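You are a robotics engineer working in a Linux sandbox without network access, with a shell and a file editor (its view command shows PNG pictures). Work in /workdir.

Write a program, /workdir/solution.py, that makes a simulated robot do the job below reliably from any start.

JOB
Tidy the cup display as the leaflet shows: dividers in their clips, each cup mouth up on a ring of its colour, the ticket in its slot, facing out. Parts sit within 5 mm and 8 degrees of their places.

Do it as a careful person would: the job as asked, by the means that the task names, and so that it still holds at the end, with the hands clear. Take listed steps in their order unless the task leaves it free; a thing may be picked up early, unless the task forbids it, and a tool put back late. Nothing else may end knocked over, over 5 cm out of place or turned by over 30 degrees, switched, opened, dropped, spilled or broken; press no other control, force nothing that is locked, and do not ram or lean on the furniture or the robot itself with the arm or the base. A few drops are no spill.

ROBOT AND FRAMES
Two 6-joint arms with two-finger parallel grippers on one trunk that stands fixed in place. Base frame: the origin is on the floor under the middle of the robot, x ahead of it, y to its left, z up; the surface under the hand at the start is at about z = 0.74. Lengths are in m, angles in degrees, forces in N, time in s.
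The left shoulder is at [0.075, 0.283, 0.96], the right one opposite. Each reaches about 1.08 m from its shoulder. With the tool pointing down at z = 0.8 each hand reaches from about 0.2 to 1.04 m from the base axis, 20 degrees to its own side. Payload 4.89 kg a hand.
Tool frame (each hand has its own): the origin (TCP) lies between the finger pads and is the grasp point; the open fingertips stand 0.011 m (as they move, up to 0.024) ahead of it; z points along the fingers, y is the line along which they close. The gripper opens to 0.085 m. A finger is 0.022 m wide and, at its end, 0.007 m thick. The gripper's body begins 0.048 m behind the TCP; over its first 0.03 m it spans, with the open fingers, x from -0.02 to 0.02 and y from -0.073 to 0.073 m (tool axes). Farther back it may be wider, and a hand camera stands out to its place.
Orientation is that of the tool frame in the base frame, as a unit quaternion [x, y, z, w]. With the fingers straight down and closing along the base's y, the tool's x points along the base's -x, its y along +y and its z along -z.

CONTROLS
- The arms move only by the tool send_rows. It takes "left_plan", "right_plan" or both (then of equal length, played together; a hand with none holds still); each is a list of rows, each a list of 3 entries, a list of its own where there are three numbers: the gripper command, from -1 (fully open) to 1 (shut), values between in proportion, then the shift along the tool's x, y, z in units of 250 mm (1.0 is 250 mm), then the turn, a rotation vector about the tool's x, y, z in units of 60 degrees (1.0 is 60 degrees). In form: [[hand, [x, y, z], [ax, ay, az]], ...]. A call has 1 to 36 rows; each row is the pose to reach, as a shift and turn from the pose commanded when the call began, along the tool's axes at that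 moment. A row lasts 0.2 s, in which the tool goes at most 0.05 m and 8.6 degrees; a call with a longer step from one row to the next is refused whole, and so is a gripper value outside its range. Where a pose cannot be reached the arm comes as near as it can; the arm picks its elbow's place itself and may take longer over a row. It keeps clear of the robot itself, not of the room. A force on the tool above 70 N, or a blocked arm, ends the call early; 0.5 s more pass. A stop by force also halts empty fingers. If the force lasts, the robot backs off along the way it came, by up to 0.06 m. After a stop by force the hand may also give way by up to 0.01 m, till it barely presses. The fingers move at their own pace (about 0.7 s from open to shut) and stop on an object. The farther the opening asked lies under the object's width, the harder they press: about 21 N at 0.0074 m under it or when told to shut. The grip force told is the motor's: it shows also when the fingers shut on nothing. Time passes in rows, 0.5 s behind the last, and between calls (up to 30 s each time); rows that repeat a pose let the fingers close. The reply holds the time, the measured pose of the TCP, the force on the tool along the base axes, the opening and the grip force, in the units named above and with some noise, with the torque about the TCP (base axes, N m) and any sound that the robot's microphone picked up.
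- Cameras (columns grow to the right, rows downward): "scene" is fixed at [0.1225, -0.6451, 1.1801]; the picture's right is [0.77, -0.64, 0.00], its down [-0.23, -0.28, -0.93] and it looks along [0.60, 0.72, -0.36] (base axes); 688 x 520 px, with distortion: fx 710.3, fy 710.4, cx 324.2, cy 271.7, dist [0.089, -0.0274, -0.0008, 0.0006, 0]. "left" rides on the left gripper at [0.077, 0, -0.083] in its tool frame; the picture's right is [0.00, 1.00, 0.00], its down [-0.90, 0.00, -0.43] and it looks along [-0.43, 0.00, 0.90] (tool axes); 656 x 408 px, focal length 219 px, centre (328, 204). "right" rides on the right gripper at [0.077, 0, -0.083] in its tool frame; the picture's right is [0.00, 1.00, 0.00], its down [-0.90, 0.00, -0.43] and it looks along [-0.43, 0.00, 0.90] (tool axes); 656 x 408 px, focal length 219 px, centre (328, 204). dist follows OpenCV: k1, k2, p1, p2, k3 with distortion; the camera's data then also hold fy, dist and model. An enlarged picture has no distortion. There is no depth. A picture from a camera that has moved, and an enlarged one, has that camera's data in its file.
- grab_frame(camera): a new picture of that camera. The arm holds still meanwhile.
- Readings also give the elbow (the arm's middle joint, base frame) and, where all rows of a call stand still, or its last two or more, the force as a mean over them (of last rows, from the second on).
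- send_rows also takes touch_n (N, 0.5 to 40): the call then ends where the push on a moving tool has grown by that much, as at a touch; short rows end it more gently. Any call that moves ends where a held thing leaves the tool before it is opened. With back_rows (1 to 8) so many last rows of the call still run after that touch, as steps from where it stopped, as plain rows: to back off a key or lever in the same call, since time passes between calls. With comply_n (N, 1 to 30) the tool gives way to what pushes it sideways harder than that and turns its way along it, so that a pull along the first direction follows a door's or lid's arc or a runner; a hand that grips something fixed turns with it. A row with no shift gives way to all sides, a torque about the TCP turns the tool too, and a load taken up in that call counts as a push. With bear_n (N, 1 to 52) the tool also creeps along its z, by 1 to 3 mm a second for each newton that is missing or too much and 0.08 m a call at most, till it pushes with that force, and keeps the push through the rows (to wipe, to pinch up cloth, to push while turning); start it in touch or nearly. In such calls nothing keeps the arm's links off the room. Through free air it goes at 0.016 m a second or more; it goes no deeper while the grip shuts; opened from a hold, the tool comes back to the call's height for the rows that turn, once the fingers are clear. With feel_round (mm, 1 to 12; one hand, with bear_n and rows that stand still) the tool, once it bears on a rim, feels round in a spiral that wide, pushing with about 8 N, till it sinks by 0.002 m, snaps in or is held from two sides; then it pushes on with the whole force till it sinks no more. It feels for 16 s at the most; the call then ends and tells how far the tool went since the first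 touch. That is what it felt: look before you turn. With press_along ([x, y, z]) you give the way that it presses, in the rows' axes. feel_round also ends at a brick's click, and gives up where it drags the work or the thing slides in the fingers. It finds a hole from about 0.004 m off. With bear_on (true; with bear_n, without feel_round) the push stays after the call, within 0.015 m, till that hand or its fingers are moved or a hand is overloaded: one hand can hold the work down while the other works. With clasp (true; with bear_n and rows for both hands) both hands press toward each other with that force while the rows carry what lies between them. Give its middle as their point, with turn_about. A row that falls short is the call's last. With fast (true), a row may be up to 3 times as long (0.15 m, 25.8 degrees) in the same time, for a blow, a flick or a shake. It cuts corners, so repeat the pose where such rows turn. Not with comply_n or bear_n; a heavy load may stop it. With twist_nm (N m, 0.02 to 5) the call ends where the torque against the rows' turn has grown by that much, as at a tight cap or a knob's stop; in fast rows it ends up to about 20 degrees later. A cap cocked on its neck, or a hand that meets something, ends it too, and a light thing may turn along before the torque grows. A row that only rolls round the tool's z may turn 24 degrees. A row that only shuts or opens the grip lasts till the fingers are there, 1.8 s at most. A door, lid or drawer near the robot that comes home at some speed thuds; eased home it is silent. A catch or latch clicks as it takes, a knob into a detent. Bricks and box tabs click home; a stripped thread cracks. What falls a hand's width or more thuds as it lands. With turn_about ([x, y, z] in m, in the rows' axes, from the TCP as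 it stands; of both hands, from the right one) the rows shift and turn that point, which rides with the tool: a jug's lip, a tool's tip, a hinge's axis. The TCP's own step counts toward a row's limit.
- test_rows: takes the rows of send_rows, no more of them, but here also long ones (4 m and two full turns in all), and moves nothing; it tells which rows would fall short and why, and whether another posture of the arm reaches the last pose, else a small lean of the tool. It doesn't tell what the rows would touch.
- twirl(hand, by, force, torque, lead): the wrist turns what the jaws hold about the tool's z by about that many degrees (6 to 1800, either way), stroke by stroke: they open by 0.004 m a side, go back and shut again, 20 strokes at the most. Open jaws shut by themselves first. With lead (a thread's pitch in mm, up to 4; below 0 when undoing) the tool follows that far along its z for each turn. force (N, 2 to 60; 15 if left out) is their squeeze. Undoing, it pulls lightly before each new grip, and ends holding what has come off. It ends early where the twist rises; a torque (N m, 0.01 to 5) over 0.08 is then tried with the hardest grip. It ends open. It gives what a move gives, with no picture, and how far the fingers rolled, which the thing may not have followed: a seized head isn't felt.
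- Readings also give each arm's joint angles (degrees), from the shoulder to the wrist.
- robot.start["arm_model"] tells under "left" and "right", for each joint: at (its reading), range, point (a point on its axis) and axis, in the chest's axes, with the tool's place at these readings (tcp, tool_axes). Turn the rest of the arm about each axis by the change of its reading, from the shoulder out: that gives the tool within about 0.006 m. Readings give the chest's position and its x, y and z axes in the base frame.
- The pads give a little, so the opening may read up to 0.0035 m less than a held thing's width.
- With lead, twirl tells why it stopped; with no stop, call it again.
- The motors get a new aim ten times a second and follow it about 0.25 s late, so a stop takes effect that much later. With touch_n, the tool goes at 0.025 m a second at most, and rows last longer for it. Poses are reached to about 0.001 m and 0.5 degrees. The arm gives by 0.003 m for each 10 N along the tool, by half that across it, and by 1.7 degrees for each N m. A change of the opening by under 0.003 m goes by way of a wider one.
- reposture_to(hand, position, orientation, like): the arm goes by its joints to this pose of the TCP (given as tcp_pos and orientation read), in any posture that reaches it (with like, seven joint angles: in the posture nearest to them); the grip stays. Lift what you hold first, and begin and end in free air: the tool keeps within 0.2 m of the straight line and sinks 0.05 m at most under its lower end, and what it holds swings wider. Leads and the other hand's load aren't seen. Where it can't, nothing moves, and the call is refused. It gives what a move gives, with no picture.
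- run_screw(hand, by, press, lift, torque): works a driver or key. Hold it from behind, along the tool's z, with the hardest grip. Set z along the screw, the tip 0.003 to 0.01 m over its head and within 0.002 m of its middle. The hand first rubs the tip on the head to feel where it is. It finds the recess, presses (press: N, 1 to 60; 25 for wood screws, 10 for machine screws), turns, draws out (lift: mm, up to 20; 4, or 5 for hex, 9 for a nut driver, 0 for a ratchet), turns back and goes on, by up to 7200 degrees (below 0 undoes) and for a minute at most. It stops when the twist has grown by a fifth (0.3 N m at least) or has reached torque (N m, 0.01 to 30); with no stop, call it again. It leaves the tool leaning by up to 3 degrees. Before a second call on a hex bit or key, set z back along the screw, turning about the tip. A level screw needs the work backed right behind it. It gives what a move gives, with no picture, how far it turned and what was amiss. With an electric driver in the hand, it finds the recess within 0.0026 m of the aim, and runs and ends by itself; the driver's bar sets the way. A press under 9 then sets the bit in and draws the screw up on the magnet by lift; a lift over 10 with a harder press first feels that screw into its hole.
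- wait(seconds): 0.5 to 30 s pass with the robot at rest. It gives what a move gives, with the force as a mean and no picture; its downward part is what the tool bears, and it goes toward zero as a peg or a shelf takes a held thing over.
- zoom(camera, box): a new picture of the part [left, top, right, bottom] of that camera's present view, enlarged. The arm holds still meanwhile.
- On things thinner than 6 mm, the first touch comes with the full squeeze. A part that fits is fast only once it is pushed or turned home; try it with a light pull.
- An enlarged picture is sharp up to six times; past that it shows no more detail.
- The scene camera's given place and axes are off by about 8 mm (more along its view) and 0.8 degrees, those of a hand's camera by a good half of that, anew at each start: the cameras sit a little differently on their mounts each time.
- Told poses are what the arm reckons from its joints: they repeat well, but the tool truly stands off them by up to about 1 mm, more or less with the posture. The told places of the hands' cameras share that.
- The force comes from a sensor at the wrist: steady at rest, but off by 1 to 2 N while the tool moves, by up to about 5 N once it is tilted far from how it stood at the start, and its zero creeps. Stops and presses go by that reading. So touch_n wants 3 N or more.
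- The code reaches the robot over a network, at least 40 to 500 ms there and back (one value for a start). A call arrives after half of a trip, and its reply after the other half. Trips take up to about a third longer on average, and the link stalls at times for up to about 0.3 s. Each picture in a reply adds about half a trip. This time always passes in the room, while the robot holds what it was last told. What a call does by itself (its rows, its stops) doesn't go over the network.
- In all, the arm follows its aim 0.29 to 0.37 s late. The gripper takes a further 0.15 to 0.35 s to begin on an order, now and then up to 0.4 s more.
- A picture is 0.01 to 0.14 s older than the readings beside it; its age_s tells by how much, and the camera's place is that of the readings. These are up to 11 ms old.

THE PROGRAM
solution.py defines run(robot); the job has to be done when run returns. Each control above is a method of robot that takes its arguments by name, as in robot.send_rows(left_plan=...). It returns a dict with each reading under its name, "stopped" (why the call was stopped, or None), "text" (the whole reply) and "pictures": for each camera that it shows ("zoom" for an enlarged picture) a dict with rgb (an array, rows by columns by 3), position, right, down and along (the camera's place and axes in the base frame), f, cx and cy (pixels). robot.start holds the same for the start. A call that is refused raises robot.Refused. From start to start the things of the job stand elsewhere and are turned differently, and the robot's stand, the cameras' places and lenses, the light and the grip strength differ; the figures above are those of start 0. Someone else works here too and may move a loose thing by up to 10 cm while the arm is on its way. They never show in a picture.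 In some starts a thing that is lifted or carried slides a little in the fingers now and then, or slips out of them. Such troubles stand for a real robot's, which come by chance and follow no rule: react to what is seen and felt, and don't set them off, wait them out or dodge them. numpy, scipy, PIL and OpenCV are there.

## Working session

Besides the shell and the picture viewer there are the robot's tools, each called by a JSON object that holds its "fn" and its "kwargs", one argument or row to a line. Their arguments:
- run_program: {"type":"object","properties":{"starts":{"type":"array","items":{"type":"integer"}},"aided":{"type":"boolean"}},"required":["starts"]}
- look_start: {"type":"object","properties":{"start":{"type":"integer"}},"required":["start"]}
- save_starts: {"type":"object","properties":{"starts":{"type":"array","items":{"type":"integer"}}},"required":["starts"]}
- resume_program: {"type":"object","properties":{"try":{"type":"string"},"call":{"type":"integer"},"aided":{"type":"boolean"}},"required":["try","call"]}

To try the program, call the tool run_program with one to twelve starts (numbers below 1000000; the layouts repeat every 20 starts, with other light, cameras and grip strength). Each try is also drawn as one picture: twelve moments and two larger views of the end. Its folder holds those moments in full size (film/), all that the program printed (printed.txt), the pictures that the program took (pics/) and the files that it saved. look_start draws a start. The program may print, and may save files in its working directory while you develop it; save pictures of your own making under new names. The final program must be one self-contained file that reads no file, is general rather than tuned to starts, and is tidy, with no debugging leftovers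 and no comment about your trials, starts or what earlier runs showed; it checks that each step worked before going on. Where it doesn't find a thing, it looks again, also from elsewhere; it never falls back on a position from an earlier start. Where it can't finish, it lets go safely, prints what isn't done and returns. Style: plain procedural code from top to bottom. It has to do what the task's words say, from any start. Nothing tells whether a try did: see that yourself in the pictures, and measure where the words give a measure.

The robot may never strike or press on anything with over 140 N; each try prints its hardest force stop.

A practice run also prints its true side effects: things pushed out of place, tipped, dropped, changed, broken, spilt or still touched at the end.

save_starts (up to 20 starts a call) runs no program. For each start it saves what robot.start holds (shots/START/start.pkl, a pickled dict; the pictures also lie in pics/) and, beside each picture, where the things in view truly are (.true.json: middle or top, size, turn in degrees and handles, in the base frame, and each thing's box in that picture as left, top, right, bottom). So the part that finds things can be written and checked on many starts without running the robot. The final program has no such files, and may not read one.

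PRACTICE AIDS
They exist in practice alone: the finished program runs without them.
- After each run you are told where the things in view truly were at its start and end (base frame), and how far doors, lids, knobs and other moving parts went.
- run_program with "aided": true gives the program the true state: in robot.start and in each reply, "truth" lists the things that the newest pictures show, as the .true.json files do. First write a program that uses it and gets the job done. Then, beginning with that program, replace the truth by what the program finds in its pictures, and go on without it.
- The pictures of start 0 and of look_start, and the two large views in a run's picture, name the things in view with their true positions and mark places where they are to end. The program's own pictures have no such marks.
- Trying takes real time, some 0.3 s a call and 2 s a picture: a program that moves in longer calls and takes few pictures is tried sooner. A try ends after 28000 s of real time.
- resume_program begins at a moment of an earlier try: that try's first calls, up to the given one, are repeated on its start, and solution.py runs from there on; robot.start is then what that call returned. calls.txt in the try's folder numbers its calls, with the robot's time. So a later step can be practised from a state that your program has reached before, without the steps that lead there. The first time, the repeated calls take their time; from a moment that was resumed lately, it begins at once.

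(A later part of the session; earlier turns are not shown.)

```bash
cd /workdir && sed -n 1,380p src/p4_job.py
```

```text
# ---------------------------------------------------------------- taking stock

def name_of(thing):
    return f"{thing.colour} cup" if thing.kind == "cup" else thing.kind


def things_like(model):
    return [thing for thing in S.things if name_of(thing) == name_of(model)]


def hiding(thing):
    """What may stand between a camera and the thing."""
    return shelf_solids() + S.racks + [solid_of(other) for other in S.things if other is not thing]


def round_of_views(hand, poses):
    park(OTHER[hand])
    views = []
    for pose in poses[roomy(hand, poses)]:
        travel(hand, pose)
        views.append(look(hand))
    return views


def shelf_views(hand):
    """Views of the shelf that differ much in where the camera is and how it is turned."""
    park(OTHER[hand])
    poses, sides = viewpoints(hand, S.shelf.pose[:3, 3], [0.29])
    spins = np.array([tool_values(pose)[5] for pose in poses])
    handy = (abs(spins) < 95) & (sides[:, 2] > 0.75)
    if handy.sum() < 5:
        raise Trouble(f"the {hand} hand can't get a view of the shelf")
    poses, spins = poses[handy], spins[handy]
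    traits = np.c_[poses[:, :3, :3].reshape(-1, 9), 2 * sides[handy]]
    chosen = [sides[handy, 2].argmax()]
    while len(chosen) < 5:
        chosen.append(length(traits[:, None] - traits[chosen]).min(1).argmax())
    return round_of_views(hand, poses[sorted(chosen, key=lambda index: spins[index])])


def table_views(hand, again=False):
    """Views of the hand's side of the table; again takes them from other places."""
    x, y = S.shelf.pose[:2, 3]
    spots = [(-0.22, 0.1, 0.22, 0), (-0.2, 0.3, 0.22, 0), (0, 0.36, 0.22, 0), (0, 0.1, 0.22, 0), (0.18, 0.3, 0.33, 0)]
    if again:
        spots = [(-0.3, 0.02, 0.25, 0), (-0.1, 0.03, 0.2, 0), (0.03, 0.2, 0.2, 60), (-0.15, 0.45, 0.28, 60), (0.1, 0.45, 0.33, 0)]
    values = [[np.clip(x + ahead, 0.36, 0.83), y + aside * SIDE[hand], S.table + up, 0, 0, spin * SIDE[hand]]
              for ahead, aside, up, spin in spots]
    astray = S.chance.uniform(-1, 1, (len(spots), 6)) * [0.04, 0.06, 0, 12, 12, 45] * (again and S.setbacks > 1)
    return round_of_views(hand, tool_pose(values + astray))


def find_shelf():
    """Seeks the shelf in the first pictures, then from other places above the table."""
    views = [view_of(hand, S.robot.start["pictures"][hand]) for hand in SIDE]
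    spots = [(x, y) for y in (0, 0.2, -0.2) for x in (0.66, 0.52, 0.78)]
    while True:
        found = [shelf for shelf in map(search_shelf, views) if shelf]
        if found:
            S.shelf = max(found, key=lambda shelf: shelf.likeness)
            face_shelf(views)
            return
        if not spots:
            raise Trouble("the shelf is nowhere to be seen")
        x, y = spots.pop(0)
        views = round_of_views("left" if y >= 0 else "right", tool_pose([[x, y, S.table + 0.32, 0, 0, 0]]))


def follow_shelf(views):
    """Keeps the shelf's pose up to date by the rings that show. False if they are not where they were."""
    covers = shelf_solids() + [solid_of(thing) for thing in S.things]
    shelf = fit(S.shelf, views, [0.01, 0.01, 0, 0, 0, 2], covers, reaches=(0.004, 0.002))
    if shelf.expected < 60:
        return True
    change = length(carried(shelf.pose, RINGS) - carried(S.shelf.pose, RINGS)).max()
    if shelf.seen > 0.6 and change > 0.002:
        if S.holding and S.holding.final:
            S.holding.goal = shelf.pose @ inverse(S.shelf.pose) @ S.holding.goal
        S.shelf = shelf
    return shelf.seen > 0.45


def refit(thing, views):
    """The thing as the views show it near where it was, or None."""
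    if thing.kind == "cup":
        found = settle_cup(thing, views, hiding(thing))
    elif tilt(thing.pose) > 8:
        found = settle_plate(thing, views, hiding(thing))
    else:
        found = fit_plate(thing, views, hiding(thing), [0.005, 0.005, 0.001, 5, 0.5, 2])
    return found if found.seen > 0.5 else None


def add_plates(kind, views):
    """Seeks the plates that are missing: at first in the rack, later anywhere."""
    wanted = PLATE_COUNT[kind] - sum(thing.kind == kind for thing in S.things)
    if S.area:
        for _ in range(wanted):
            S.things += filter(None, [search_fallen(kind, views, hiding(None))])
        return
    for plate in search_rack(kind, views, hiding(None)) if wanted else []:
        if wanted and plate.seen > 0.55 and all(length(plate.pose[:2, 3] - thing.pose[:2, 3]) > 0.02 for thing in S.things):
            wanted -= 1
            S.things.append(plate)
            S.racks += rack_under(plate)


def take_stock(views):
    """Brings the list of things up to date. Returns whether all of them were found."""
    if not follow_shelf(views):
        found = [shelf for shelf in map(search_shelf, views) if shelf]
        if found:
            S.shelf = fit(max(found, key=lambda shelf: shelf.likeness), views, [0.01, 0.01, 0, 0, 0, 3])
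            face_shelf(views)
    refits = [(thing, refit(thing, views)) for thing in S.things]
    S.things = [thing for thing, found in refits if found]
    for thing, found in refits:
        if found:
            thing.pose = found.pose
    for kind in PLATE_COUNT:
        add_plates(kind, views)
    for colour in CUP_COLOURS:
        wanted = S.ring_colours.count(colour) - sum(name_of(thing) == colour + " cup" for thing in S.things)
        if wanted > 0:
            S.things += search_cups(colour, views, wanted, S.things)
    return len(S.things) == len(RINGS) + 3


def leaning_wall(foot, left, right):
    return solid_box(foot, [-0.002, right, 0], [0.3, left, LEAFLET_LENGTH])


def mark_off():
    """Bounds the work by the leaflet and by where parts have been; whatever lies to either side is to be passed over."""
    S.spots += [thing.pose[:3, 3] for thing in S.things] + list(carried(S.shelf.pose, 2 * RINGS))
    low, high = np.min(S.spots, axis=0) - 0.07, np.max(S.spots, axis=0) + 0.07
    x, y = S.leaflet[:2, 3]
    S.area = [(max(low[0] - 0.05, 0.33), x), (low[1] + 0.15, high[1] - 0.05)]
    S.fixed = [leaning_wall(S.leaflet, LEAFLET_WIDTH / 2 + 0.008, -LEAFLET_WIDTH / 2 - 0.008),
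               leaning_wall(S.leaflet, 2, high[1] + 0.04 - y), leaning_wall(S.leaflet, low[1] - y, -2),
               solid_box(np.eye(4), [0.4, high[1] + 0.04, 0], [2, 2, S.table + 0.13]),
               solid_box(np.eye(4), [0.4, -2, 0], [2, low[1], S.table + 0.13])]


def look_round(views=()):
    """Takes stock, and where something is missing looks again from elsewhere."""
    views = list(views) or [view for hand in SIDE for view in table_views(hand)]
    if not take_stock(views):
        take_stock(views + [view for hand in SIDE for view in table_views(hand, again=True)])
    mark_off()


def get_to_know():
    """Finds the shelf, sets the cameras true by it, and finds the leaflet and the parts."""
    S.fixed = [solid_box(np.eye(4), [0.2, -2, 0], [2, 2, S.table + 0.11])]
    find_shelf()
    S.fixed.append(leaning_wall(shift([S.shelf.pose[0, 3] + 0.13, 0, S.table]) @ about("y", 20), 2, -2))
    close, wide = [], []
    for hand in SIDE:
        close += shelf_views(hand)
        wide += table_views(hand)
    if calibrate(close) > 0.8:
        raise Trouble("the pictures of the shelf don't agree")
    face_shelf(close)
    S.ring_colours = ring_colours(close)
    S.leaflet = find_leaflet(close + wide)
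    look_round(close + wide)


# ---------------------------------------------------------------- where things belong

def places():
    """The places on the shelf in the leaflet's order, step by step."""
    rise = PLATE_HALF["divider"][2]
    clips = [SimpleNamespace(kind="divider", spot=shift([0, y, rise])) for y in (CLIP_Y, -CLIP_Y)]
    rings = [SimpleNamespace(kind="cup", colour=colour, spot=shift(ring + CUP_HALF * UP)) for ring, colour in zip(RINGS, S.ring_colours)]
    slot = SimpleNamespace(kind="ticket", spot=shift([SLOT_X, 0, PLATE_HALF["ticket"][2]]) @ about("z", 90))
    return [clips, rings[:3], rings[3:6], rings[6:], [slot]]


def sits(thing, place):
    """Whether the thing is at the place, with room for what the cameras can't tell."""
    if name_of(thing) != name_of(place):
        return False
    off = inverse(S.shelf.pose @ place.spot) @ thing.pose
    if thing.kind == "cup":
        return length(off[:3, 3]) < 0.004 and tilt(off) < 5
    facing = abs(off[1, 1]) if thing.kind == "divider" else off[1, 1]
    return (abs(off[:3, 3]) < [0.0035, 0.005, 0.003]).all() and abs(off[2, 0]) < 0.05 and facing > np.cos(np.radians(7.5))


def open_places():
    """For each step, the places that are still to be filled."""
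    return [[place for place in step if not any(sits(thing, place) for thing in S.things)] for step in places()]


def seated(thing):
    return any(sits(thing, place) for step in places() for place in step)


def in_the_way(place):
    """The stray cups that take up room that the place needs."""
    balls = placed(S.shelf.pose @ place.spot, thing_balls(place))
    return [cup for cup in S.things if cup.kind == "cup" and clearance(balls, [solid_of(cup)]) < 0.001 and not seated(cup)]


def spare_things(place):
    """The things that could fill the place; one that is nearly there already goes before all others."""
    spare = [thing for thing in things_like(place) if not seated(thing)]
    goal = (S.shelf.pose @ place.spot)[:3, 3]
    return [thing for thing in spare if length(thing.pose[:3, 3] - goal) < 0.03] or spare


# ---------------------------------------------------------------- picking and placing

def check_scene(view, left_out):
    """Raises Trouble if a cup that should show in the view is not there."""
    for cup in S.things:
        if cup is not left_out and cup.kind == "cup" and length(cup.pose[:3, 3] - camera(view)[:3, 3]) < 0.3:
            found = fit(cup, [view], np.zeros(6), hiding(cup), reaches=(0.003,))
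            if found.expected > 34 and found.seen < 0.2:
                raise Trouble(f"a {name_of(cup)} is not where it was")


def lose(thing, how):
    """Strikes the thing off the list, so that it is sought anew."""
    S.things = [other for other in S.things if other is not thing]
    if S.holding and S.holding.thing is thing:
        S.holding = None
    return Trouble(f"the {name_of(thing)} {how}")


def gripping(plan):
    """Whether the fingers stand apart as on something thin, or press as on a cup's body."""
    if not plan.grip.span:
        return 0.0008 < opening(plan.hand) - plan.grip.shut < 0.012
    forces = []
    for _ in range(3):
        S.reading = S.robot.wait(seconds=0.5)
        forces.append(squeeze(plan.hand))
    return np.mean(forces) > 0.45


def see_held_cup(plan):
    """Makes sure by sight or else by feel that the cup is in the fingers, and notes if it has slid down in them."""
    cup, view = plan.thing, look(plan.hand)
    found = fit(cup, [view], [0.002, 0.0005, 0.002, 0.5, 4, 0], hiding(cup), frame=tool(plan.hand))
    if found.seen < 0.45 and not gripping(plan):
        raise lose(cup, "has left the fingers")
    sag = cup.pose[2, 3] - found.pose[2, 3]
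    if found.seen > 0.45 and sag > 0.002 and not plan.grip.span:
        cup.pose = raised(cup.pose, -sag)
        plan.hold = inverse(cup.pose) @ tool(plan.hand)
    return view


def close_on(plan):
    """Shuts the fingers. A cup's body would be crushed, so there they close by steps and stop at the first touch."""
    for width in plan.grip.span + np.arange(0.0035, -0.004, -0.001) if plan.grip.span else [0]:
        set_fingers(plan.hand, width)
        if gripping(plan):
            return
    raise Trouble(f"the fingers found no {name_of(plan.thing)}")


def between_pads(hold):
    """The hold on a plate, with the plate brought flat into the plane between the pads."""
    flip = about("z", 0 if hold[1, 1] > 0 else 180)
    hold = flip @ hold
    lean = np.degrees(np.arctan2(-hold[0, 2], -hold[2, 2]))
    return flip @ shift(hold[:3, 3] * [1, 0, 1]) @ about("y", lean) @ TOOL_DOWN


def bear(plan, path, step):
    """Moves with the load. Returns False if the move ended at a loss of touch though the load is still there."""
    stopped = follow(plan.hand, path, step)
    if stopped and "left the tool" not in stopped:
        raise Trouble(f"a move with the {name_of(plan.thing)} ended early ({stopped})")
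    plan.thing.pose = tool(plan.hand) @ inverse(plan.hold)
    if not plan.grip.span and not gripping(plan):
        raise lose(plan.thing, "has left the fingers")
    if plan.grip.span and stopped:
        see_held_cup(plan)
    return not stopped


def take(plan):
    """Goes to the thing, looks at it once more, grips it and lifts it a little."""
    thing, hand = plan.thing, plan.hand
    park(OTHER[hand])
    S.width[hand] = plan.grip.open
    travel(hand, raised(thing.pose @ plan.hold, 0.06))
    view = look(hand)
    if thing.kind == "cup":
        found = fit_cup(thing, [view], hiding(thing))
    else:
        found = fit(thing, [view], [0, 0.004, 0, 0, 0, 1], hiding(thing), reaches=(0.005, 0.0025), frame=thing.pose)
    if found.expected < 20:
        found = thing
    elif found.seen < 0.45 or length(found.pose[:3, 3] - thing.pose[:3, 3]) > 0.005:
        raise lose(thing, "is not where it was")
    check_scene(view, thing)
    thing.pose = plan.origin = found.pose
    pick = thing.pose @ plan.hold
    move(hand, raised(pick, 0.05))
    move(hand, pick, touch_n=6)
    close_on(plan)
    plan.hold = inverse(thing.pose) @ tool(hand)
    if thing.kind != "cup":
        plan.hold = between_pads(plan.hold)
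    S.holding = plan
    if bear(plan, [raised(tool(hand), 0.02)], 0.01) and plan.grip.span:
        see_held_cup(plan)


def carry(plan):
    """Brings what is held to a little above its goal."""
    for _ in range(6):
        load = placed(inverse(plan.hold), thing_balls(plan.thing))
        path = free_route(plan.hand, raised(plan.goal @ plan.hold, 0.02), load, [plan.thing])
        if bear(plan, path[:1], 0.025) and bear(plan, [*path[1:], path[-1]], 0.03):
            return
    raise Trouble(f"the fingers keep losing touch with the {name_of(plan.thing)}")


def let_go(plan):
    """Opens the fingers, draws the hand up and looks at what it left."""
    thing, hand = plan.thing, plan.hand
    thing.pose = tool(hand) @ inverse(plan.hold)
    S.holding = None
    set_fingers(hand, plan.grip.open)
    move(hand, raised(tool(hand), 0.06), step=0.015)
    return look(hand)


def set_down_cup(plan):
    cup, hand, put = plan.thing, plan.hand, plan.goal @ plan.hold
    for _ in range(4):
        if bear(plan, [raised(put, 0.02)], 0.015):
            break
    for _ in range(3):
        if "left the tool" not in (follow(hand, [raised(put, -0.0003)], touch_n=6) or ""):
            break
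    view = let_go(plan)
    cup.pose = plan.goal
    found = fit_cup(cup, [view], hiding(cup))
    if found.seen < 0.45:
        raise lose(cup, "did not stay as it was set down")
    cup.pose = found.pose


def move_cup(plan):
    take(plan)
    carry(plan)
    view = see_held_cup(plan)
    if plan.final and not follow_shelf([view]):
        raise Trouble("the shelf is not where it was")
    check_scene(view, plan.thing)
    set_down_cup(plan)


def place_cup(plan):
    """Moves a cup as planned. One that comes to stand a little off its ring is set once more."""
    move_cup(plan)
    if plan.final and length(plan.thing.pose[:3, 3] - plan.goal[:3, 3]) > 0.0025:
        plan = best_transfer(plan.thing, rim_grips(), spun(plan.goal, 10))
        if plan:
            move_cup(plan)


def make_room(thing, planner):
    """Sets cups aside, the nearest first, till the planner has a plan for the thing. Returns that plan."""
    for _ in range(6):
        plan = planner(thing)
        if plan:
            return plan
        cups = [(distance_to(solid_of(thing), cup.pose[:3, 3]), cup) for cup in S.things if cup.kind == "cup" and cup is not thing]
        moves = (plan_aside(cup, SIDE, cup.pose) for gap, cup in sorted(cups, key=lambda pair: pair[0]) if gap < 0.09)
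```

```bash
cd /workdir && sed -n 380,700p src/p4_job.py; cat dev/t23.py dev/t22.py
```

```text
        moves = (plan_aside(cup, SIDE, cup.pose) for gap, cup in sorted(cups, key=lambda pair: pair[0]) if gap < 0.09)
        aside = next(filter(None, moves), None)
        if not aside:
            break
        move_cup(aside)
        if thing.kind != "cup":
            study(thing)
    raise Trouble(f"no way was found to pick up the {name_of(thing)}")


def see_held_plate(plan, watching):
    """Finds how the plate lies in the fingers by now, also with the other hand's camera if that is watching."""
    plate, hand = plan.thing, plan.hand
    views = [look(hand)] + ([look(OTHER[hand])] if watching else [])
    plate.pose = tool(hand) @ inverse(plan.hold)
    found = fit(plate, views, [0.004, 0, 0.006, 0, 4, 0], hiding(plate), reaches=(0.014, 0.008, 0.004, 0.0025), frame=tool(hand))
    if found.seen > 0.6 and watching:
        plate.pose, plan.hold = found.pose, inverse(found.pose) @ tool(hand)
    if plan.final and not follow_shelf(views):
        raise Trouble("the shelf is not where it was")


def set_in_plate(plan):
    """Lowers a divider or the ticket in from above while the other hand watches.

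    A divider barely fits between the shelf's walls, so it goes in short of the back wall and then down along it.
    """
    plate, hand, helper = plan.thing, plan.hand, OTHER[plan.hand]
    sides = [0.75 * side * plate.pose[:3, 1] + 0.66 * UP for side in ((1,) if plate.kind == "ticket" else (1, -1))]
    watching = aim_camera(helper, plate.pose[:3, 3], sides)
    lip = 0.046 if plate.kind == "divider" else SLOT_DEPTH + 0.012
    walled, aside = plate.kind == "divider" and plan.final, 0.0
    for along in (0, 0, 0.0012, -0.0012, 0.0024, -0.0024, 0.0036, -0.0036):
        for _ in range(3):
            see_held_plate(plan, watching)
            lengthwise = S.shelf.pose[:3, 0] if walled else plan.goal[:3, 0]
            put = shift((along + 0.001 * walled) * lengthwise + aside * plan.goal[:3, 1]) @ plan.goal @ plan.hold
            entry = shift(lip * UP - 0.004 * walled * lengthwise) @ put
            off = inverse(entry) @ tool(hand)
            bear(plan, [raised(entry, max(tool(hand)[2, 3] - entry[2, 3], 0)), entry], 0.015)
            if length(off[:3, 3]) < 0.003:
                break
        if walled:
            bear(plan, 2 * [raised(entry, 0.034 - lip)] + 2 * [raised(put, 0.034)], 0.003)
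        calm = wrist_force(hand)
        follow(hand, [raised(put, -0.003)], touch_n=7)
        if tool(hand)[2, 3] - put[2, 3] < 0.0055:
            break
        aside += np.clip((wrist_force(hand) - calm) @ plan.goal[:3, 1] * 0.0002, -0.0008, 0.0008)
        bear(plan, [raised(put, lip)], 0.015)
    else:
        raise Trouble(f"the {plate.kind} does not go in")
    view = let_go(plan)
    found = refit(plate, [view, look(helper)])
    if not found:
        raise lose(plate, "did not stay in")
    plate.pose = found.pose


# ---------------------------------------------------------------- picking up a fallen plate

def study(plate):
    """Looks at a plate from two sides, for how it lies and which way round it is."""
    hand = "left" if plate.pose[1, 3] > 0 else "right"
    park(OTHER[hand])
    across = max(plate.pose[:3, 1:3].T * [1, 1, 0], key=length)
    views = [look_at(hand, plate.pose[:3, 3], [0.6 * side * across + 0.8 * UP], 0.22) for side in (1, -1)]
    found = refit(plate, views)
    if not found:
        raise lose(plate, "is not where it was")
    plate.pose = found.pose
    read_print(plate, views, hiding(plate))


def reach_in(plan, back, held):
    """Looks at the plate from a little way back, then goes to it along the fingers' line. The other hand may hold it."""
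    plate, hand = plan.thing, plan.hand
    S.width[hand] = plan.grip.open
    travel(hand, plate.pose @ plan.hold @ shift(-back * UP))
    views = [look(hand), look(OTHER[hand])] if held else [look(hand)]
    found = fit_plate(plate, views, hiding(plate), [0.002, 0.002, 0.002, 3, 1, 1] if held else [0.0001, 0, 0.0001, 0, 0, 0])
    if found.seen < 0.45:
        raise Trouble(f"the {plate.kind} is not where it was")
    plate.pose = found.pose
    move(hand, plate.pose @ plan.hold @ shift(-0.025 * UP), step=0.02)
    follow(hand, [plate.pose @ plan.hold], touch_n=5)
    if length((inverse(plate.pose @ plan.hold) @ tool(hand))[:3, 3]) > 0.005:
        raise Trouble(f"the fingers don't get at the {plate.kind}")


def back_off(plan):
    set_fingers(plan.hand, plan.grip.open)
    goal = tool(plan.hand) @ BACK
    follow(plan.hand, [tool(plan.hand) @ shift(-0.03 * UP)], step=0.01)
    move(plan.hand, goal, step=0.02)
    park(plan.hand)


def prop_up(plan, angle):
    plate, hand = plan.thing, plan.hand
    reach_in(plan, 0.06, False)
    send(hand, [tool(hand)] * 5, bear_n=10)
    set_fingers(hand, plan.grip.open - 0.012)
    swings = plate.pose @ swung(plan.grip, np.linspace(0, angle, 13)[1:])
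    if send(hand, swings @ inverse(plate.pose) @ tool(hand), bear_n=10):
        raise Trouble("the divider does not tip up")
    plate.pose = swings[-1]


def pick_up(plan):
    """Takes a plate as it lies, swings its edge up till it is flat between the pads, and lifts it clear."""
    plate, hand, grip, prop = plan.thing, plan.hand, plan.grip, plan.prop
    park(OTHER[hand])
    if prop:
        park(hand)
        prop_up(prop, plan.prop_angle)
    reach_in(plan, 0.06, bool(prop))
    set_fingers(hand, grip.shut)
    if prop:
        back_off(prop)
    spot = inverse(plate.pose) @ tool(hand)[:, 3]
    arc = shift((plate.pose @ swung(grip, np.linspace(0, grip.slant, 8)[1:]) @ spot - tool(hand)[:, 3])[:, :3]) @ tool(hand)
    plan.hold, plan.goal, S.holding = grip.hold, plate.pose, plan
    for pose in [*arc, raised(arc[-1], 0.06)]:
        follow(hand, [pose], step=0.012)
    bear(plan, [tool(hand)], 0.012)


def hold_out(plan, poses):
    """Carries the plate to the first of the poses that there is a way to, and tells which that was."""
    load = placed(inverse(plan.hold), thing_balls(plan.thing))
    for index, pose in enumerate(poses[:12]):
        if best_route(plan.hand, raised(pose @ plan.hold, 0.02), load, [plan.thing]) is not None:
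            plan.goal = pose
            carry(plan)
            return index
    raise Trouble(f"the {plan.thing.kind} can't be held out")


def study_held(plan):
    """Shows the plate to the other hand's camera, for how it is held and which way round it is."""
    plate, hand, helper = plan.thing, plan.hand, OTHER[plan.hand]
    for side in np.array([1, -1]) * (1 if plan.hold[1, 2] > -0.1 else -1):
        park(helper)
        poses, costs = held_out(plan)
        hold_out(plan, poses[np.argsort(costs - 8 * side * poses[:, :3, 1] @ [0, -SIDE[hand], 0.4])])
        if not aim_camera(helper, plate.pose[:3, 3], [side * plate.pose[:3, 1]], 0.22):
            continue
        views = [look(hand), look(helper, plate)]
        guesses = [SimpleNamespace(kind=plate.kind, pose=tool(hand) @ about("y", angle) @ inverse(plan.hold)) for angle in (0, -8, 8, -16, 16)]
        found = max((fit(guess, views, [0.004, 0.001, 0.006, 2, 5, 2], reaches=(0.014, 0.008, 0.004, 0.0025), frame=tool(hand))
                     for guess in guesses), key=lambda found: found.seen)
        if found.seen > 0.5:
            plate.pose = found.pose
            if not plate.read:
                read_print(plate, views, [])
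            plan.hold = inverse(plate.pose) @ tool(hand)
            if plate.read:
                return park(helper)
    raise Trouble(f"the {plate.kind}'s print can't be made out")


def hand_over(plan, goals):
    """Passes the plate to the other hand, which takes it by its top. Returns that hand's plan."""
    options = plan_handover(plan, goals)
    taking = options[hold_out(plan, [pose for _, pose in options])][0]
    reach_in(taking, 0.14, True)
    close_on(taking)
    taking.hold = between_pads(inverse(plan.thing.pose) @ tool(taking.hand))
    S.holding = taking
    back_off(plan)
    return taking


def recover(plate, goals):
    """Picks up a plate and passes it from hand to hand till it is held fit for one of the goals. Returns that plan."""
    plan = make_room(plate, plan_pickup)
    pick_up(plan)
    study_held(plan)
    for _ in range(4):
        if ease_of_hold(plan, goals) > -np.inf:
            plan.final = True
            return plan
        plan = hand_over(plan, goals)
    raise Trouble(f"no hold on the {plate.kind} suits its place")


# ---------------------------------------------------------------- the job

def place_plate(plates, goal):
    """Puts one of the plates at the goal: the handiest of those that stand upright, else a fallen one."""
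    kind = plates[0].kind
    goals = goal @ about("z", [0] if kind == "ticket" else [0, 180])
    for plate in plates:
        if not plate.read or tilt(plate.pose) > 3:
            study(plate)
    fallen = [plate for plate in plates if not plate.read or tilt(plate.pose) > 12]
    plans = [] if fallen else [best_transfer(plate, plate_grips(kind), goals) for plate in plates]
    if any(plans):
        plan = max(filter(None, plans), key=lambda plan: plan.score)
        take(plan)
    else:
        plan = recover((fallen or plates)[0], goals)
    carry(plan)
    set_in_plate(plan)


def free_cup(cup, step):
    """Moves a cup that may be hemmed in: toward a free ring of the step if it has its colour, else out of the way."""
    goals = [S.shelf.pose @ place.spot for place in step
             if name_of(place) == name_of(cup) and all(other is cup for other in in_the_way(place))]
    goal = min(goals, key=lambda goal: length((goal - cup.pose)[:3, 3]), default=None)
    place_cup(make_room(cup, lambda cup: plan_cup(cup, goal) if goals else plan_aside(cup, SIDE, cup.pose)))


def fill_one(steps):
    """Makes the next move toward filling a place of the first of the steps. Stray cups are cleared away before all else."""
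    strays = [cup for step in steps for place in step for cup in in_the_way(place)]
    if strays:
        return free_cup(max(strays, key=lambda cup: cup.pose[2, 3]), steps[0])
    for place in steps[0]:
        goal, spare = S.shelf.pose @ place.spot, spare_things(place)
        if spare and place.kind != "cup":
            return place_plate(spare, goal)
        plans = [plan_cup(cup, goal) for cup in spare if cup.pose[2, 2] > 0.95]
        plans = plans if any(plans) else [plan_cup(cup, goal) for cup in spare]
        if any(plans):
            return place_cup(max(filter(None, plans), key=lambda plan: plan.score))
    spare = [cup for place in steps[0] for cup in spare_things(place)]
    if not spare:
        raise Trouble(f"a {name_of(steps[0][0])} is nowhere to be seen")
    return free_cup(spare[S.setbacks % len(spare)], steps[0])


def get_clear():
    """Puts what is still held back where it came from, or else down where it is, and takes both hands away."""
    plan = S.holding
    if plan and gap_between_arms(plan.hand, tool(plan.hand), tool(OTHER[plan.hand])) < 0.02:
        set_fingers(OTHER[plan.hand], min(OPEN, opening(OTHER[plan.hand]) + 0.012))
        follow(OTHER[plan.hand], [tool(OTHER[plan.hand]) @ BACK], step=0.02)
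    try:
        if plan and plan.origin is not None:
            plan.goal, plan.final = plan.origin, False
            carry(plan)
            (set_down_cup if plan.thing.kind == "cup" else set_in_plate)(plan)
    except Trouble as trouble:
        print(f"It can't be put back: {trouble}.")
    if S.holding:
        follow(plan.hand, [raised(tool(plan.hand), S.table - tool(plan.hand)[2, 3])], touch_n=5)
        set_fingers(plan.hand, plan.grip.open)
    S.holding = None
    for hand in SIDE:
        if tool(hand)[2, 3] < S.table + 0.2:
            set_fingers(hand, max(S.width[hand], min(OPEN, opening(hand) + 0.012)))
            follow(hand, [raised(tool(hand), S.table + 0.2 - tool(hand)[2, 3])], step=0.02)
    park_both()


def inspect_shelf():
    """Looks the finished shelf over."""
    hand = "left" if S.shelf.pose[1, 3] > 0 else "right"
    park(OTHER[hand])
    sides = [UP] + [S.shelf.pose[:3, :3] @ side for side in ([-0.6, 0.3, 0.8], [-0.6, -0.3, 0.8])]
    views = [look_at(hand, S.shelf.pose[:3, 3] + 0.04 * UP, [side]) for side in sides]
    if not take_stock(views):
        look_round()


def tidy():
    get_to_know()
    for _ in range(70):
        try:
            if not any(open_places()):
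                inspect_shelf()
            steps = [step for step in open_places() if step]
            if not steps:
                return
            fill_one(steps)
            S.setbacks = 0
        except Trouble as trouble:
            S.setbacks += 1
            if S.setbacks > 5:
                raise
            print(f"Looking round again: {trouble}.")
            get_clear()
            look_round()


def begin(robot):
    S.robot, S.reading = robot, robot.start
    S.width = {hand: OPEN for hand in SIDE}
    S.mount = {hand: np.eye(4) for hand in SIDE}
    S.white, S.table, S.shelf, S.ring_colours, S.holding = {}, 0.74, None, [], None
    S.things, S.fixed, S.racks, S.spots, S.area = [], [], [], [], []
    S.setbacks, S.chance = 0, np.random.default_rng(0)


def run(robot):
    begin(robot)
    try:
        tidy()
    except (Trouble, robot.Refused) as trouble:
        print(f"Giving up: {trouble}.")
    try:
        get_clear()
    except (Trouble, robot.Refused) as trouble:
        print(f"The hands stay where they are: {trouble}.")
    left = [name_of(place) for step in open_places() for place in step]
    print("Not done: " + ", ".join(left) if left else "The display is tidy.")
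from off import *
for i in (152,162):
    V=[at('032_start119',k) for k in range(i,i+10)]
    masks=[unexplained_red(v) for v in V]
    true=shift([0.706,-0.036,0.789])@about('z',107)
    t=settle_plate(SimpleNamespace(kind='ticket',pose=true,read=False),V,hiding(None))
    print('true',plate_likeness('ticket',np.array([true,t.pose]),V,masks),t.seen,t.expected,t.pose[:3,3])
    for k in range(4):
        p=search_fallen('ticket',V,hiding(None))
        print(p and (plate_likeness('ticket',p.pose[None],V,masks),p.seen,p.expected,p.pose[:3,3],tilt(p.pose)))
    if i==152:
        ims=[]
        for v,(red,tel) in zip(V,masks):
            im=draw(v,[t]); im[~tel]//=3; im[red]=(0,0,255)
            u,w=project(v,true[:3,3])[0].round().astype(int)
            if 0<u<656 and 0<w<408: ims.append(cv2.resize(np.pad(im,((60,60),(60,60),(0,0)))[w:w+120,u:u+120],None,fx=2,fy=2))
        sheet(ims,5,'a')
from off import *
from cases import CASES
for run,kind,call,i in [('032_start119','ticket',0,152),('032_start119','ticket',0,162),('032_start107','ticket',0,130),('032_start107','ticket',0,143),('032_start102','ticket',0,133)]+CASES:
    V=[at(run,k) for k in range(i,i+10)]
    for t in S.things:
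        if t.kind!='cup': t.read=True
    t0=time.time(); old=list(S.things); take_stock(V)
    new=[t for t in S.things if t.kind==kind and not any(t is o for o in old)]
    T=[t for t in truths(V) if kind in t['name']]
    print(run,kind,len(S.things),[(round(p.seen,2),round(tilt(p.pose)),min((round(length(p.pose[:3,3]-t['centre'])*1000,1),t['tilt']) for t in T)) for p in new],round(time.time()-t0),flush=True)
    import off; off._L.clear()
```

```bash
cd /workdir && cat tools/case.sh tools/sub.py dev/run_case.py dev/resume.py dev/inject.py dev/inject_cfg.py dev/run_full.py; cat dev/wrap.py | head -120; ls runs 2>/dev/null | tail -20; ls
```

```text
#!/bin/bash
cd /workdir; echo "[\"$1\", $2, \"$3\"]" > dev/case.json; tools/build.sh dev/wrap.py dev/spies.py dev/resume.py dev/run_case.py
def sub(path, old, new, count=1):
    s=open(path).read(); assert s.count(old)>=1, (path, old); open(path,'w').write(s.replace(old,new,count))
P1,P2,P3,P4=['/workdir/src/'+n for n in ('p1_core.py','p2_vision.py','p3_plan.py','p4_job.py')]
def run(robot):
    import json
    run_name, call, kind = json.load(open('/workdir/dev/case.json'))
    restore(robot, run_name, call)
    for t in S.things:
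        if t.kind != 'cup': t.read = t.kind == 'divider'
    S.holding, S.setbacks = None, 0
    try:
        look_round()
        for _ in range(4):
            try:
                step = [p for st in open_places() for p in st if p.kind == kind]
                fill_one([step])
                print('PLACED', [sits(t, step[0]) for t in things_like(step[0])])
                break
            except Trouble as trouble:
                S.setbacks += 1
                print('Trouble', trouble); get_clear(); look_round()
    except Exception:
        traceback.print_exc()
    dump()
def restore(robot, run, call):
    f = open(f'/workdir/runs/{run}/log.pkl', 'rb'); best = None
    try:
        while True:
            e = pickle.load(f)
            if e['call'] <= call: best = e
    except EOFError: pass
    begin(Spy(robot)); vars(S).update(pickle.loads(best['state']))
    S.reading = dict(best['reading'], **{k: v for k, v in robot.start.items() if k != 'pictures'})
    return best
def truth_of(name, near):
    return min((t for t in TRUTH['last'] if name in t['name']), key=lambda t: length(np.array(t['centre']) - near))
_bear, _carry = bear, carry
INJ = SimpleNamespace(rng=None, armed=False, counts={}, want=None)
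def carry(plan):
    if INJ.rng is None:
        INJ.rng = r = np.random.default_rng(int(S.robot.start['pictures']['left']['rgb'].astype(int).sum()))
        INJ.want = {'divider': [r.integers(2)] if r.random() < INJECT[0] else [], 'ticket': [0] if r.random() < INJECT[1] else [],
                    'cup': list(r.choice(np.arange(1, 10), INJECT[2], replace=False))}
    kind = plan.thing.kind
    if plan.final:
        n = INJ.counts[kind] = INJ.counts.get(kind, -1) + 1
        INJ.armed = n in INJ.want[kind]
    _carry(plan)
def bear(plan, path, step):
    if INJ.armed and len(path) > 3:
        INJ.armed = False
        k = int(INJ.rng.uniform(0.55 if plan.thing.kind == 'cup' else 0.15, 0.95) * (len(path) - 2))
        _bear(plan, path[:k + 1], step)
        note('## INJECT', name_of(plan.thing), f'{k}/{len(path)}', np.round(plan.thing.pose[:3, 3], 3))
        S.width[plan.hand] = 0.012
        follow(plan.hand, [path[k], path[k + 1], path[k + 1], path[k + 1]])
        set_fingers(plan.hand, 0)
        path = [tool(plan.hand)]
    return _bear(plan, path, step)
INJECT = (0.6, 0.7, 2)
_run = run
def end_check():
    T = TRUTH.get('last')
    if not T: return
    sh = [t for t in T if t['name'] == 'cup display shelf']
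    if not sh: return
    yaw = sh[0]['yaw'] + 90; own = heading(S.shelf.pose[:3, 0])
    if abs(wrapped(own - yaw)) < 0.7: yaw = own
    F = shift([*sh[0]['centre'][:2], 0.752]) @ about('z', yaw) @ shift([0.0087, 0, 0])
    out = []
    for step in places():
        for p in step:
            key = {'cup': getattr(p, 'colour', '') + ' paper cup', 'divider': 'shelf divider', 'ticket': 'cup price ticket'}[p.kind]
            ts = [t for t in T if t['name'] == key]
            g = (F @ p.spot)[:3, 3]
            if not ts: out.append('?'); continue
            t = min(ts, key=lambda t: length(np.array(t['centre']) - g))
            out.append(f"{length(np.array(t['centre']) - g) * 1000:.1f}" + (f"/{t['tilt']}" if t['tilt'] else '') + (f"y{wrapped(t['yaw'] - yaw - 90):.0f}" if p.kind == 'ticket' else ''))
    print('END', ' '.join(out))
def run(robot):
    t0 = time.time()
    try:
        _run(Spy(robot))
        end_check()
    except Exception:
        traceback.print_exc()
    import resource
    print('sim', S.reading['time'], 'real', round(time.time() - t0), 'calls', S.robot.calls, 'views', len(LOG), 'MB', resource.getrusage(resource.RUSAGE_SELF).ru_maxrss // 1024)
    dump()


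# ---- dev only
import pickle, time, traceback
np.set_printoptions(precision=4, suppress=True, linewidth=200)
LOG = []
TRUTH = {}
LOGFILE = open('log.pkl', 'wb')
NOTES = open('notes.txt', 'w', buffering=1)
def note(*a):
    print(f"[c{S.robot.calls} v{len(LOG)-1} t{S.reading['time']:.0f}]", *a, file=NOTES)
_view_of = view_of
def view_of(hand, picture, *within):
    LOG.append(None); pickle.dump(dict(hand=hand, pic={k: v for k, v in picture.items() if k != 'rgb'}, png=cv2.imencode('.png', picture['rgb'])[1],
                    reading={k: v for k, v in S.reading.items() if k not in ('pictures', 'arm_model', 'truth', 'text')},
                    truth=TRUTH.get('last'), mount=dict(S.mount), stage=getattr(S, "stage", ""), within=within,
                    state=pickle.dumps({k: v for k, v in vars(S).items() if k not in ('robot', 'reading')}), call=getattr(S.robot, 'calls', 0)), LOGFILE); LOGFILE.flush()
    v = _view_of(hand, picture, *within); v.index = len(LOG) - 1
    return v
def _things(r):
    t = r.get('truth')
    return t['things'] if isinstance(t, dict) else t
class Spy:
    def __init__(self, robot):
        self.robot, self.start, self.Refused, self.calls = robot, robot.start, robot.Refused, 0
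        TRUTH['last'] = _things(robot.start)
    def __getattr__(self, name):
        def call(**kw):
            r = getattr(self.robot, name)(**kw); self.calls += 1
            if r.get('truth') and name == 'grab_frame': TRUTH['last'] = _things(r)
            if name != 'grab_frame':
                extra = [l for l in r['text'].split('\n') if l and not l.startswith(('time:', 'left_', 'right_', 'chest', 'left joints', 'right joints', 'truth'))]
                if extra or r['stopped']: note("   !!", r['stopped'], [e[:160] for e in extra])
            return r
        return call
def dump():
    LOGFILE.close()
def vs_truth(thing, pose=None):
    pose = thing.pose if pose is None else pose
    key = {'cup': getattr(thing, 'colour', '') + ' paper cup', 'divider': 'shelf divider', 'ticket': 'cup price ticket'}[thing.kind]
    ts = [t for t in TRUTH.get('last') or [] if t['name'] == key]
    own = f"at {np.round(pose[:3,3]*1000,1)} tilt {tilt(pose):.1f}"
    if not ts: return own
    t = min(ts, key=lambda t: length(np.array(t['centre']) - pose[:3, 3]))
    return own + f" | err {np.round((pose[:3,3]-t['centre'])*1000,1)} true tilt {t['tilt']} yaw {t['yaw']}"
S.stage = ''
026_start5
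026_start6
026_start7
026_start8
026_start9
027_start51
027_start52
027_start54
027_start56
027_start57
028_start9
029_start1
030_start1
031_start1
032_start100
032_start102
032_start104
032_start107
032_start110
032_start119
__pycache__
dev
pics
runs
shots
solution.py
src
src_013
src_020
src_027
src_032
start0
tools
view
```

```bash
cd /workdir && cat dev/spies.py; grep -h -i "study" runs/032_*/notes.txt | head -30; grep -c -i "leant" runs/032_*/notes.txt; grep -h "!!" runs/032_*/notes.txt | sed 's/.*!!//' | cut -c1-90 | sed 's/[0-9.]\+/N/g' | sort | uniq -c | sort -rn | head -20
```

```text
def _spy(name, before=None, after=None):
    f = globals()[name]
    def g(*a, **k):
        S.stage = name
        if before: before(*a, **k)
        r = f(*a, **k)
        if after: after(r, *a, **k)
        return r
    globals()[name] = g
_spy('take', lambda p: note('== TAKE', name_of(p.thing), p.hand, f"lean {tilt(p.grip.pose @ TOOL_DOWN):.0f} final {int(p.final)} goal {np.round(p.goal[:3,3],3)} tilt {tilt(p.goal):.0f} score {p.score:.1f}", vs_truth(p.thing)),
     lambda r, p: note('   gripped', opening(p.hand), squeeze(p.hand), 'under', round((p.grip.span - S.width[p.hand]) * 1000, 1)))
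_spy('see_held_plate', None, lambda r, p, *a: note('   held', a, opening(p.hand), squeeze(p.hand), vs_truth(p.thing)))
_spy('let_go', lambda p: note('   letgo', opening(p.hand), squeeze(p.hand), wrist_force(p.hand), np.round(((tool(p.hand) @ inverse(p.hold))[:3,3]-p.goal[:3,3])*1000,1)))
_spy('set_down_cup', None, lambda r, p: note('   done', vs_truth(p.thing), np.round((p.thing.pose[:3,3]-p.goal[:3,3])*1000,1)))
_spy('set_in_plate', None, lambda r, p: note('   done', vs_truth(p.thing), np.round((inverse(p.goal) @ p.thing.pose)[:3,3]*1000,1)))
_spy('take_stock', None, lambda r, v: note('STOCK', r, len(S.things), [(name_of(t), np.round(t.pose[:3,3],3).tolist(), round(float(tilt(t.pose)))) for t in S.things]))
_spy('calibrate', None, lambda r, v: note('calib', r, S.shelf.pose[:3,3], heading(S.shelf.pose[:3,0])))
_spy('get_clear', lambda: note('TROUBLE', traceback.format_exc(limit=-2)[-500:].replace('\n', ' | ')))
_spy('shelf_views'); _spy('table_views'); _spy('study'); _spy('inspect_shelf'); _spy('carry')
_fit = fit
def fit(thing, views, *a, **k):
    r = _fit(thing, views, *a, **k)
    if len(views) <= 2 and S.stage not in ('take_stock', 'shelf_views') and (thing.kind != 'cup' or np.any(a[0])) and hasattr(S.robot, 'calls'):
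        note(f"      fit {thing.kind} seen {r.seen:.2f}/{r.expected} moved {np.round((r.pose[:3,3]-thing.pose[:3,3])*1000,1)} {length(rotation_of(inverse(thing.pose) @ r.pose)):.1f}")
    return r
def _hold(p): return f"hold {np.round(p.hold[:3,3]*1000,1)} lean {tilt(p.hold @ TOOL_DOWN):.0f}"
_spy('pick_up', lambda p: note('== PICKUP', p.thing.kind, p.hand, 'slant', p.grip.slant, 'open', round(p.grip.open, 4), 'shut', p.grip.shut, np.round(p.grip.hold[:3,3]*1000), f"toollean {tilt(p.thing.pose @ p.hold @ TOOL_DOWN):.0f} score {p.score:.1f}", 'prop', p.prop and np.round(p.prop.hold[:3,3]*1000), vs_truth(p.thing)),
     lambda r, p: note('   lifted', opening(p.hand), squeeze(p.hand), wrist_force(p.hand)))
_spy('reach_in', None, lambda r, p, *a: note('   reached', p.hand, np.round((inverse(p.thing.pose @ p.hold) @ tool(p.hand))[:3,3]*1000,1), wrist_force(p.hand), vs_truth(p.thing)))
_spy('prop_up', None, lambda r, p, a: note('   propped', opening(p.hand), squeeze(p.hand), wrist_force(p.hand)))
_spy('study_held', None, lambda r, p: note('   studied', _hold(p), vs_truth(p.thing)))
_spy('hand_over', None, lambda r, p, g: note('   handed', r.hand, _hold(r), opening(r.hand), squeeze(r.hand), wrist_force(r.hand)))
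_spy('back_off', lambda p: note('   back_off', p.hand, opening(p.hand), squeeze(p.hand), wrist_force(p.hand), '| other', opening(OTHER[p.hand]), squeeze(OTHER[p.hand]), wrist_force(OTHER[p.hand])))
_spy('read_print', None, lambda r, p, *a: note('   read', p.read))
runs/032_start100/notes.txt:0
runs/032_start102/notes.txt:0
runs/032_start104/notes.txt:0
runs/032_start107/notes.txt:0
runs/032_start110/notes.txt:0
runs/032_start119/notes.txt:0
     33  stopped in row N (left hand): the force on the tool changed by as much as was asked; the 
     12  stopped in row N (right hand): the force on the tool changed by as much as was asked; the
      5  stopped in row N (left hand): the held thing left the tool; the commanded pose is now the
      4  stopped in row N (right hand): the held thing left the tool; the commanded pose is now th
      2  stopped in row N (right hand): the held thing left the tool; the commanded pose is now t
      2  stopped in row N (left hand): the held thing left the tool; the commanded pose is now th
      1  None ['heard: thud']
```

```bash
cd /workdir && grep -h -B1 "   read " runs/03*/notes.txt runs/026*/notes.txt | grep "fit" | awk '{print $5,$7}' | sort | tr '\n' ';'; echo; grep -n "INJECT\|TROUBLE" runs/032_start119/notes.txt | cut -c1-160
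```

```text
divider 0.87/122;divider 0.91/121;divider 0.97/72;ticket 0.74/76;ticket 0.75/152;ticket 0.82/152;ticket 0.83/128;ticket 0.87/149;ticket 0.89/151;ticket 0.93/109;ticket 0.98/130;ticket 0.99/104;ticket 1.00/102;ticket 1.00/104;ticket 1.00/80;ticket 1.00/80;ticket 1.00/82;ticket 1.00/83;ticket 1.00/83;
8:[c50 v22 t118] ## INJECT divider 4/8 [ 0.621 -0.134  0.875]
9:[c53 v22 t122] TROUBLE Traceback (most recent call last): |   File "solution.py", line 2028, in bear |     return _bear(plan, path, step) |   File "solution.p
39:[c132 v46 t283] TROUBLE Traceback (most recent call last): |   File "solution.py", line 1541, in take |     check_scene(view, thing) |     ~~~~~~~~~~~^^^^^^^
123:[c336 v91 t631] ## INJECT orange cup 11/15 [0.638 0.048 0.861]
124:[c339 v91 t635] TROUBLE Traceback (most recent call last): |   File "solution.py", line 2028, in bear |     return _bear(plan, path, step) |   File "solutio
170:[c498 v120 t890] ## INJECT blue cup 7/11 [0.66  0.142 0.891]
171:[c501 v120 t895] TROUBLE Traceback (most recent call last): |   File "solution.py", line 2028, in bear |     return _bear(plan, path, step) |   File "soluti
218:[c650 v151 t1144] ## INJECT ticket 12/17 [ 0.706 -0.041  0.882]
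220:[c653 v151 t1148] TROUBLE Traceback (most recent call last): |   File "solution.py", line 2028, in bear |     return _bear(plan, path, step) |   File "solut
223:[c699 v171 t1247] TROUBLE Traceback (most recent call last): |   File "solution.py", line 1894, in tidy |     fill_one(steps) |     ~~~~~~~~^^^^^^^ |   File
226:[c743 v191 t1350] TROUBLE Traceback (most recent call last): |   File "solution.py", line 1894, in tidy |     fill_one(steps) |     ~~~~~~~~^^^^^^^ |   File
229:[c787 v211 t1451] TROUBLE Traceback (most recent call last): |   File "solution.py", line 1894, in tidy |     fill_one(steps) |     ~~~~~~~~^^^^^^^ |   File
232:[c831 v231 t1554] TROUBLE Traceback (most recent call last): |   File "solution.py", line 1894, in tidy |     fill_one(steps) |     ~~~~~~~~^^^^^^^ |   File
235:[c875 v251 t1656] TROUBLE NoneType: None | 
```

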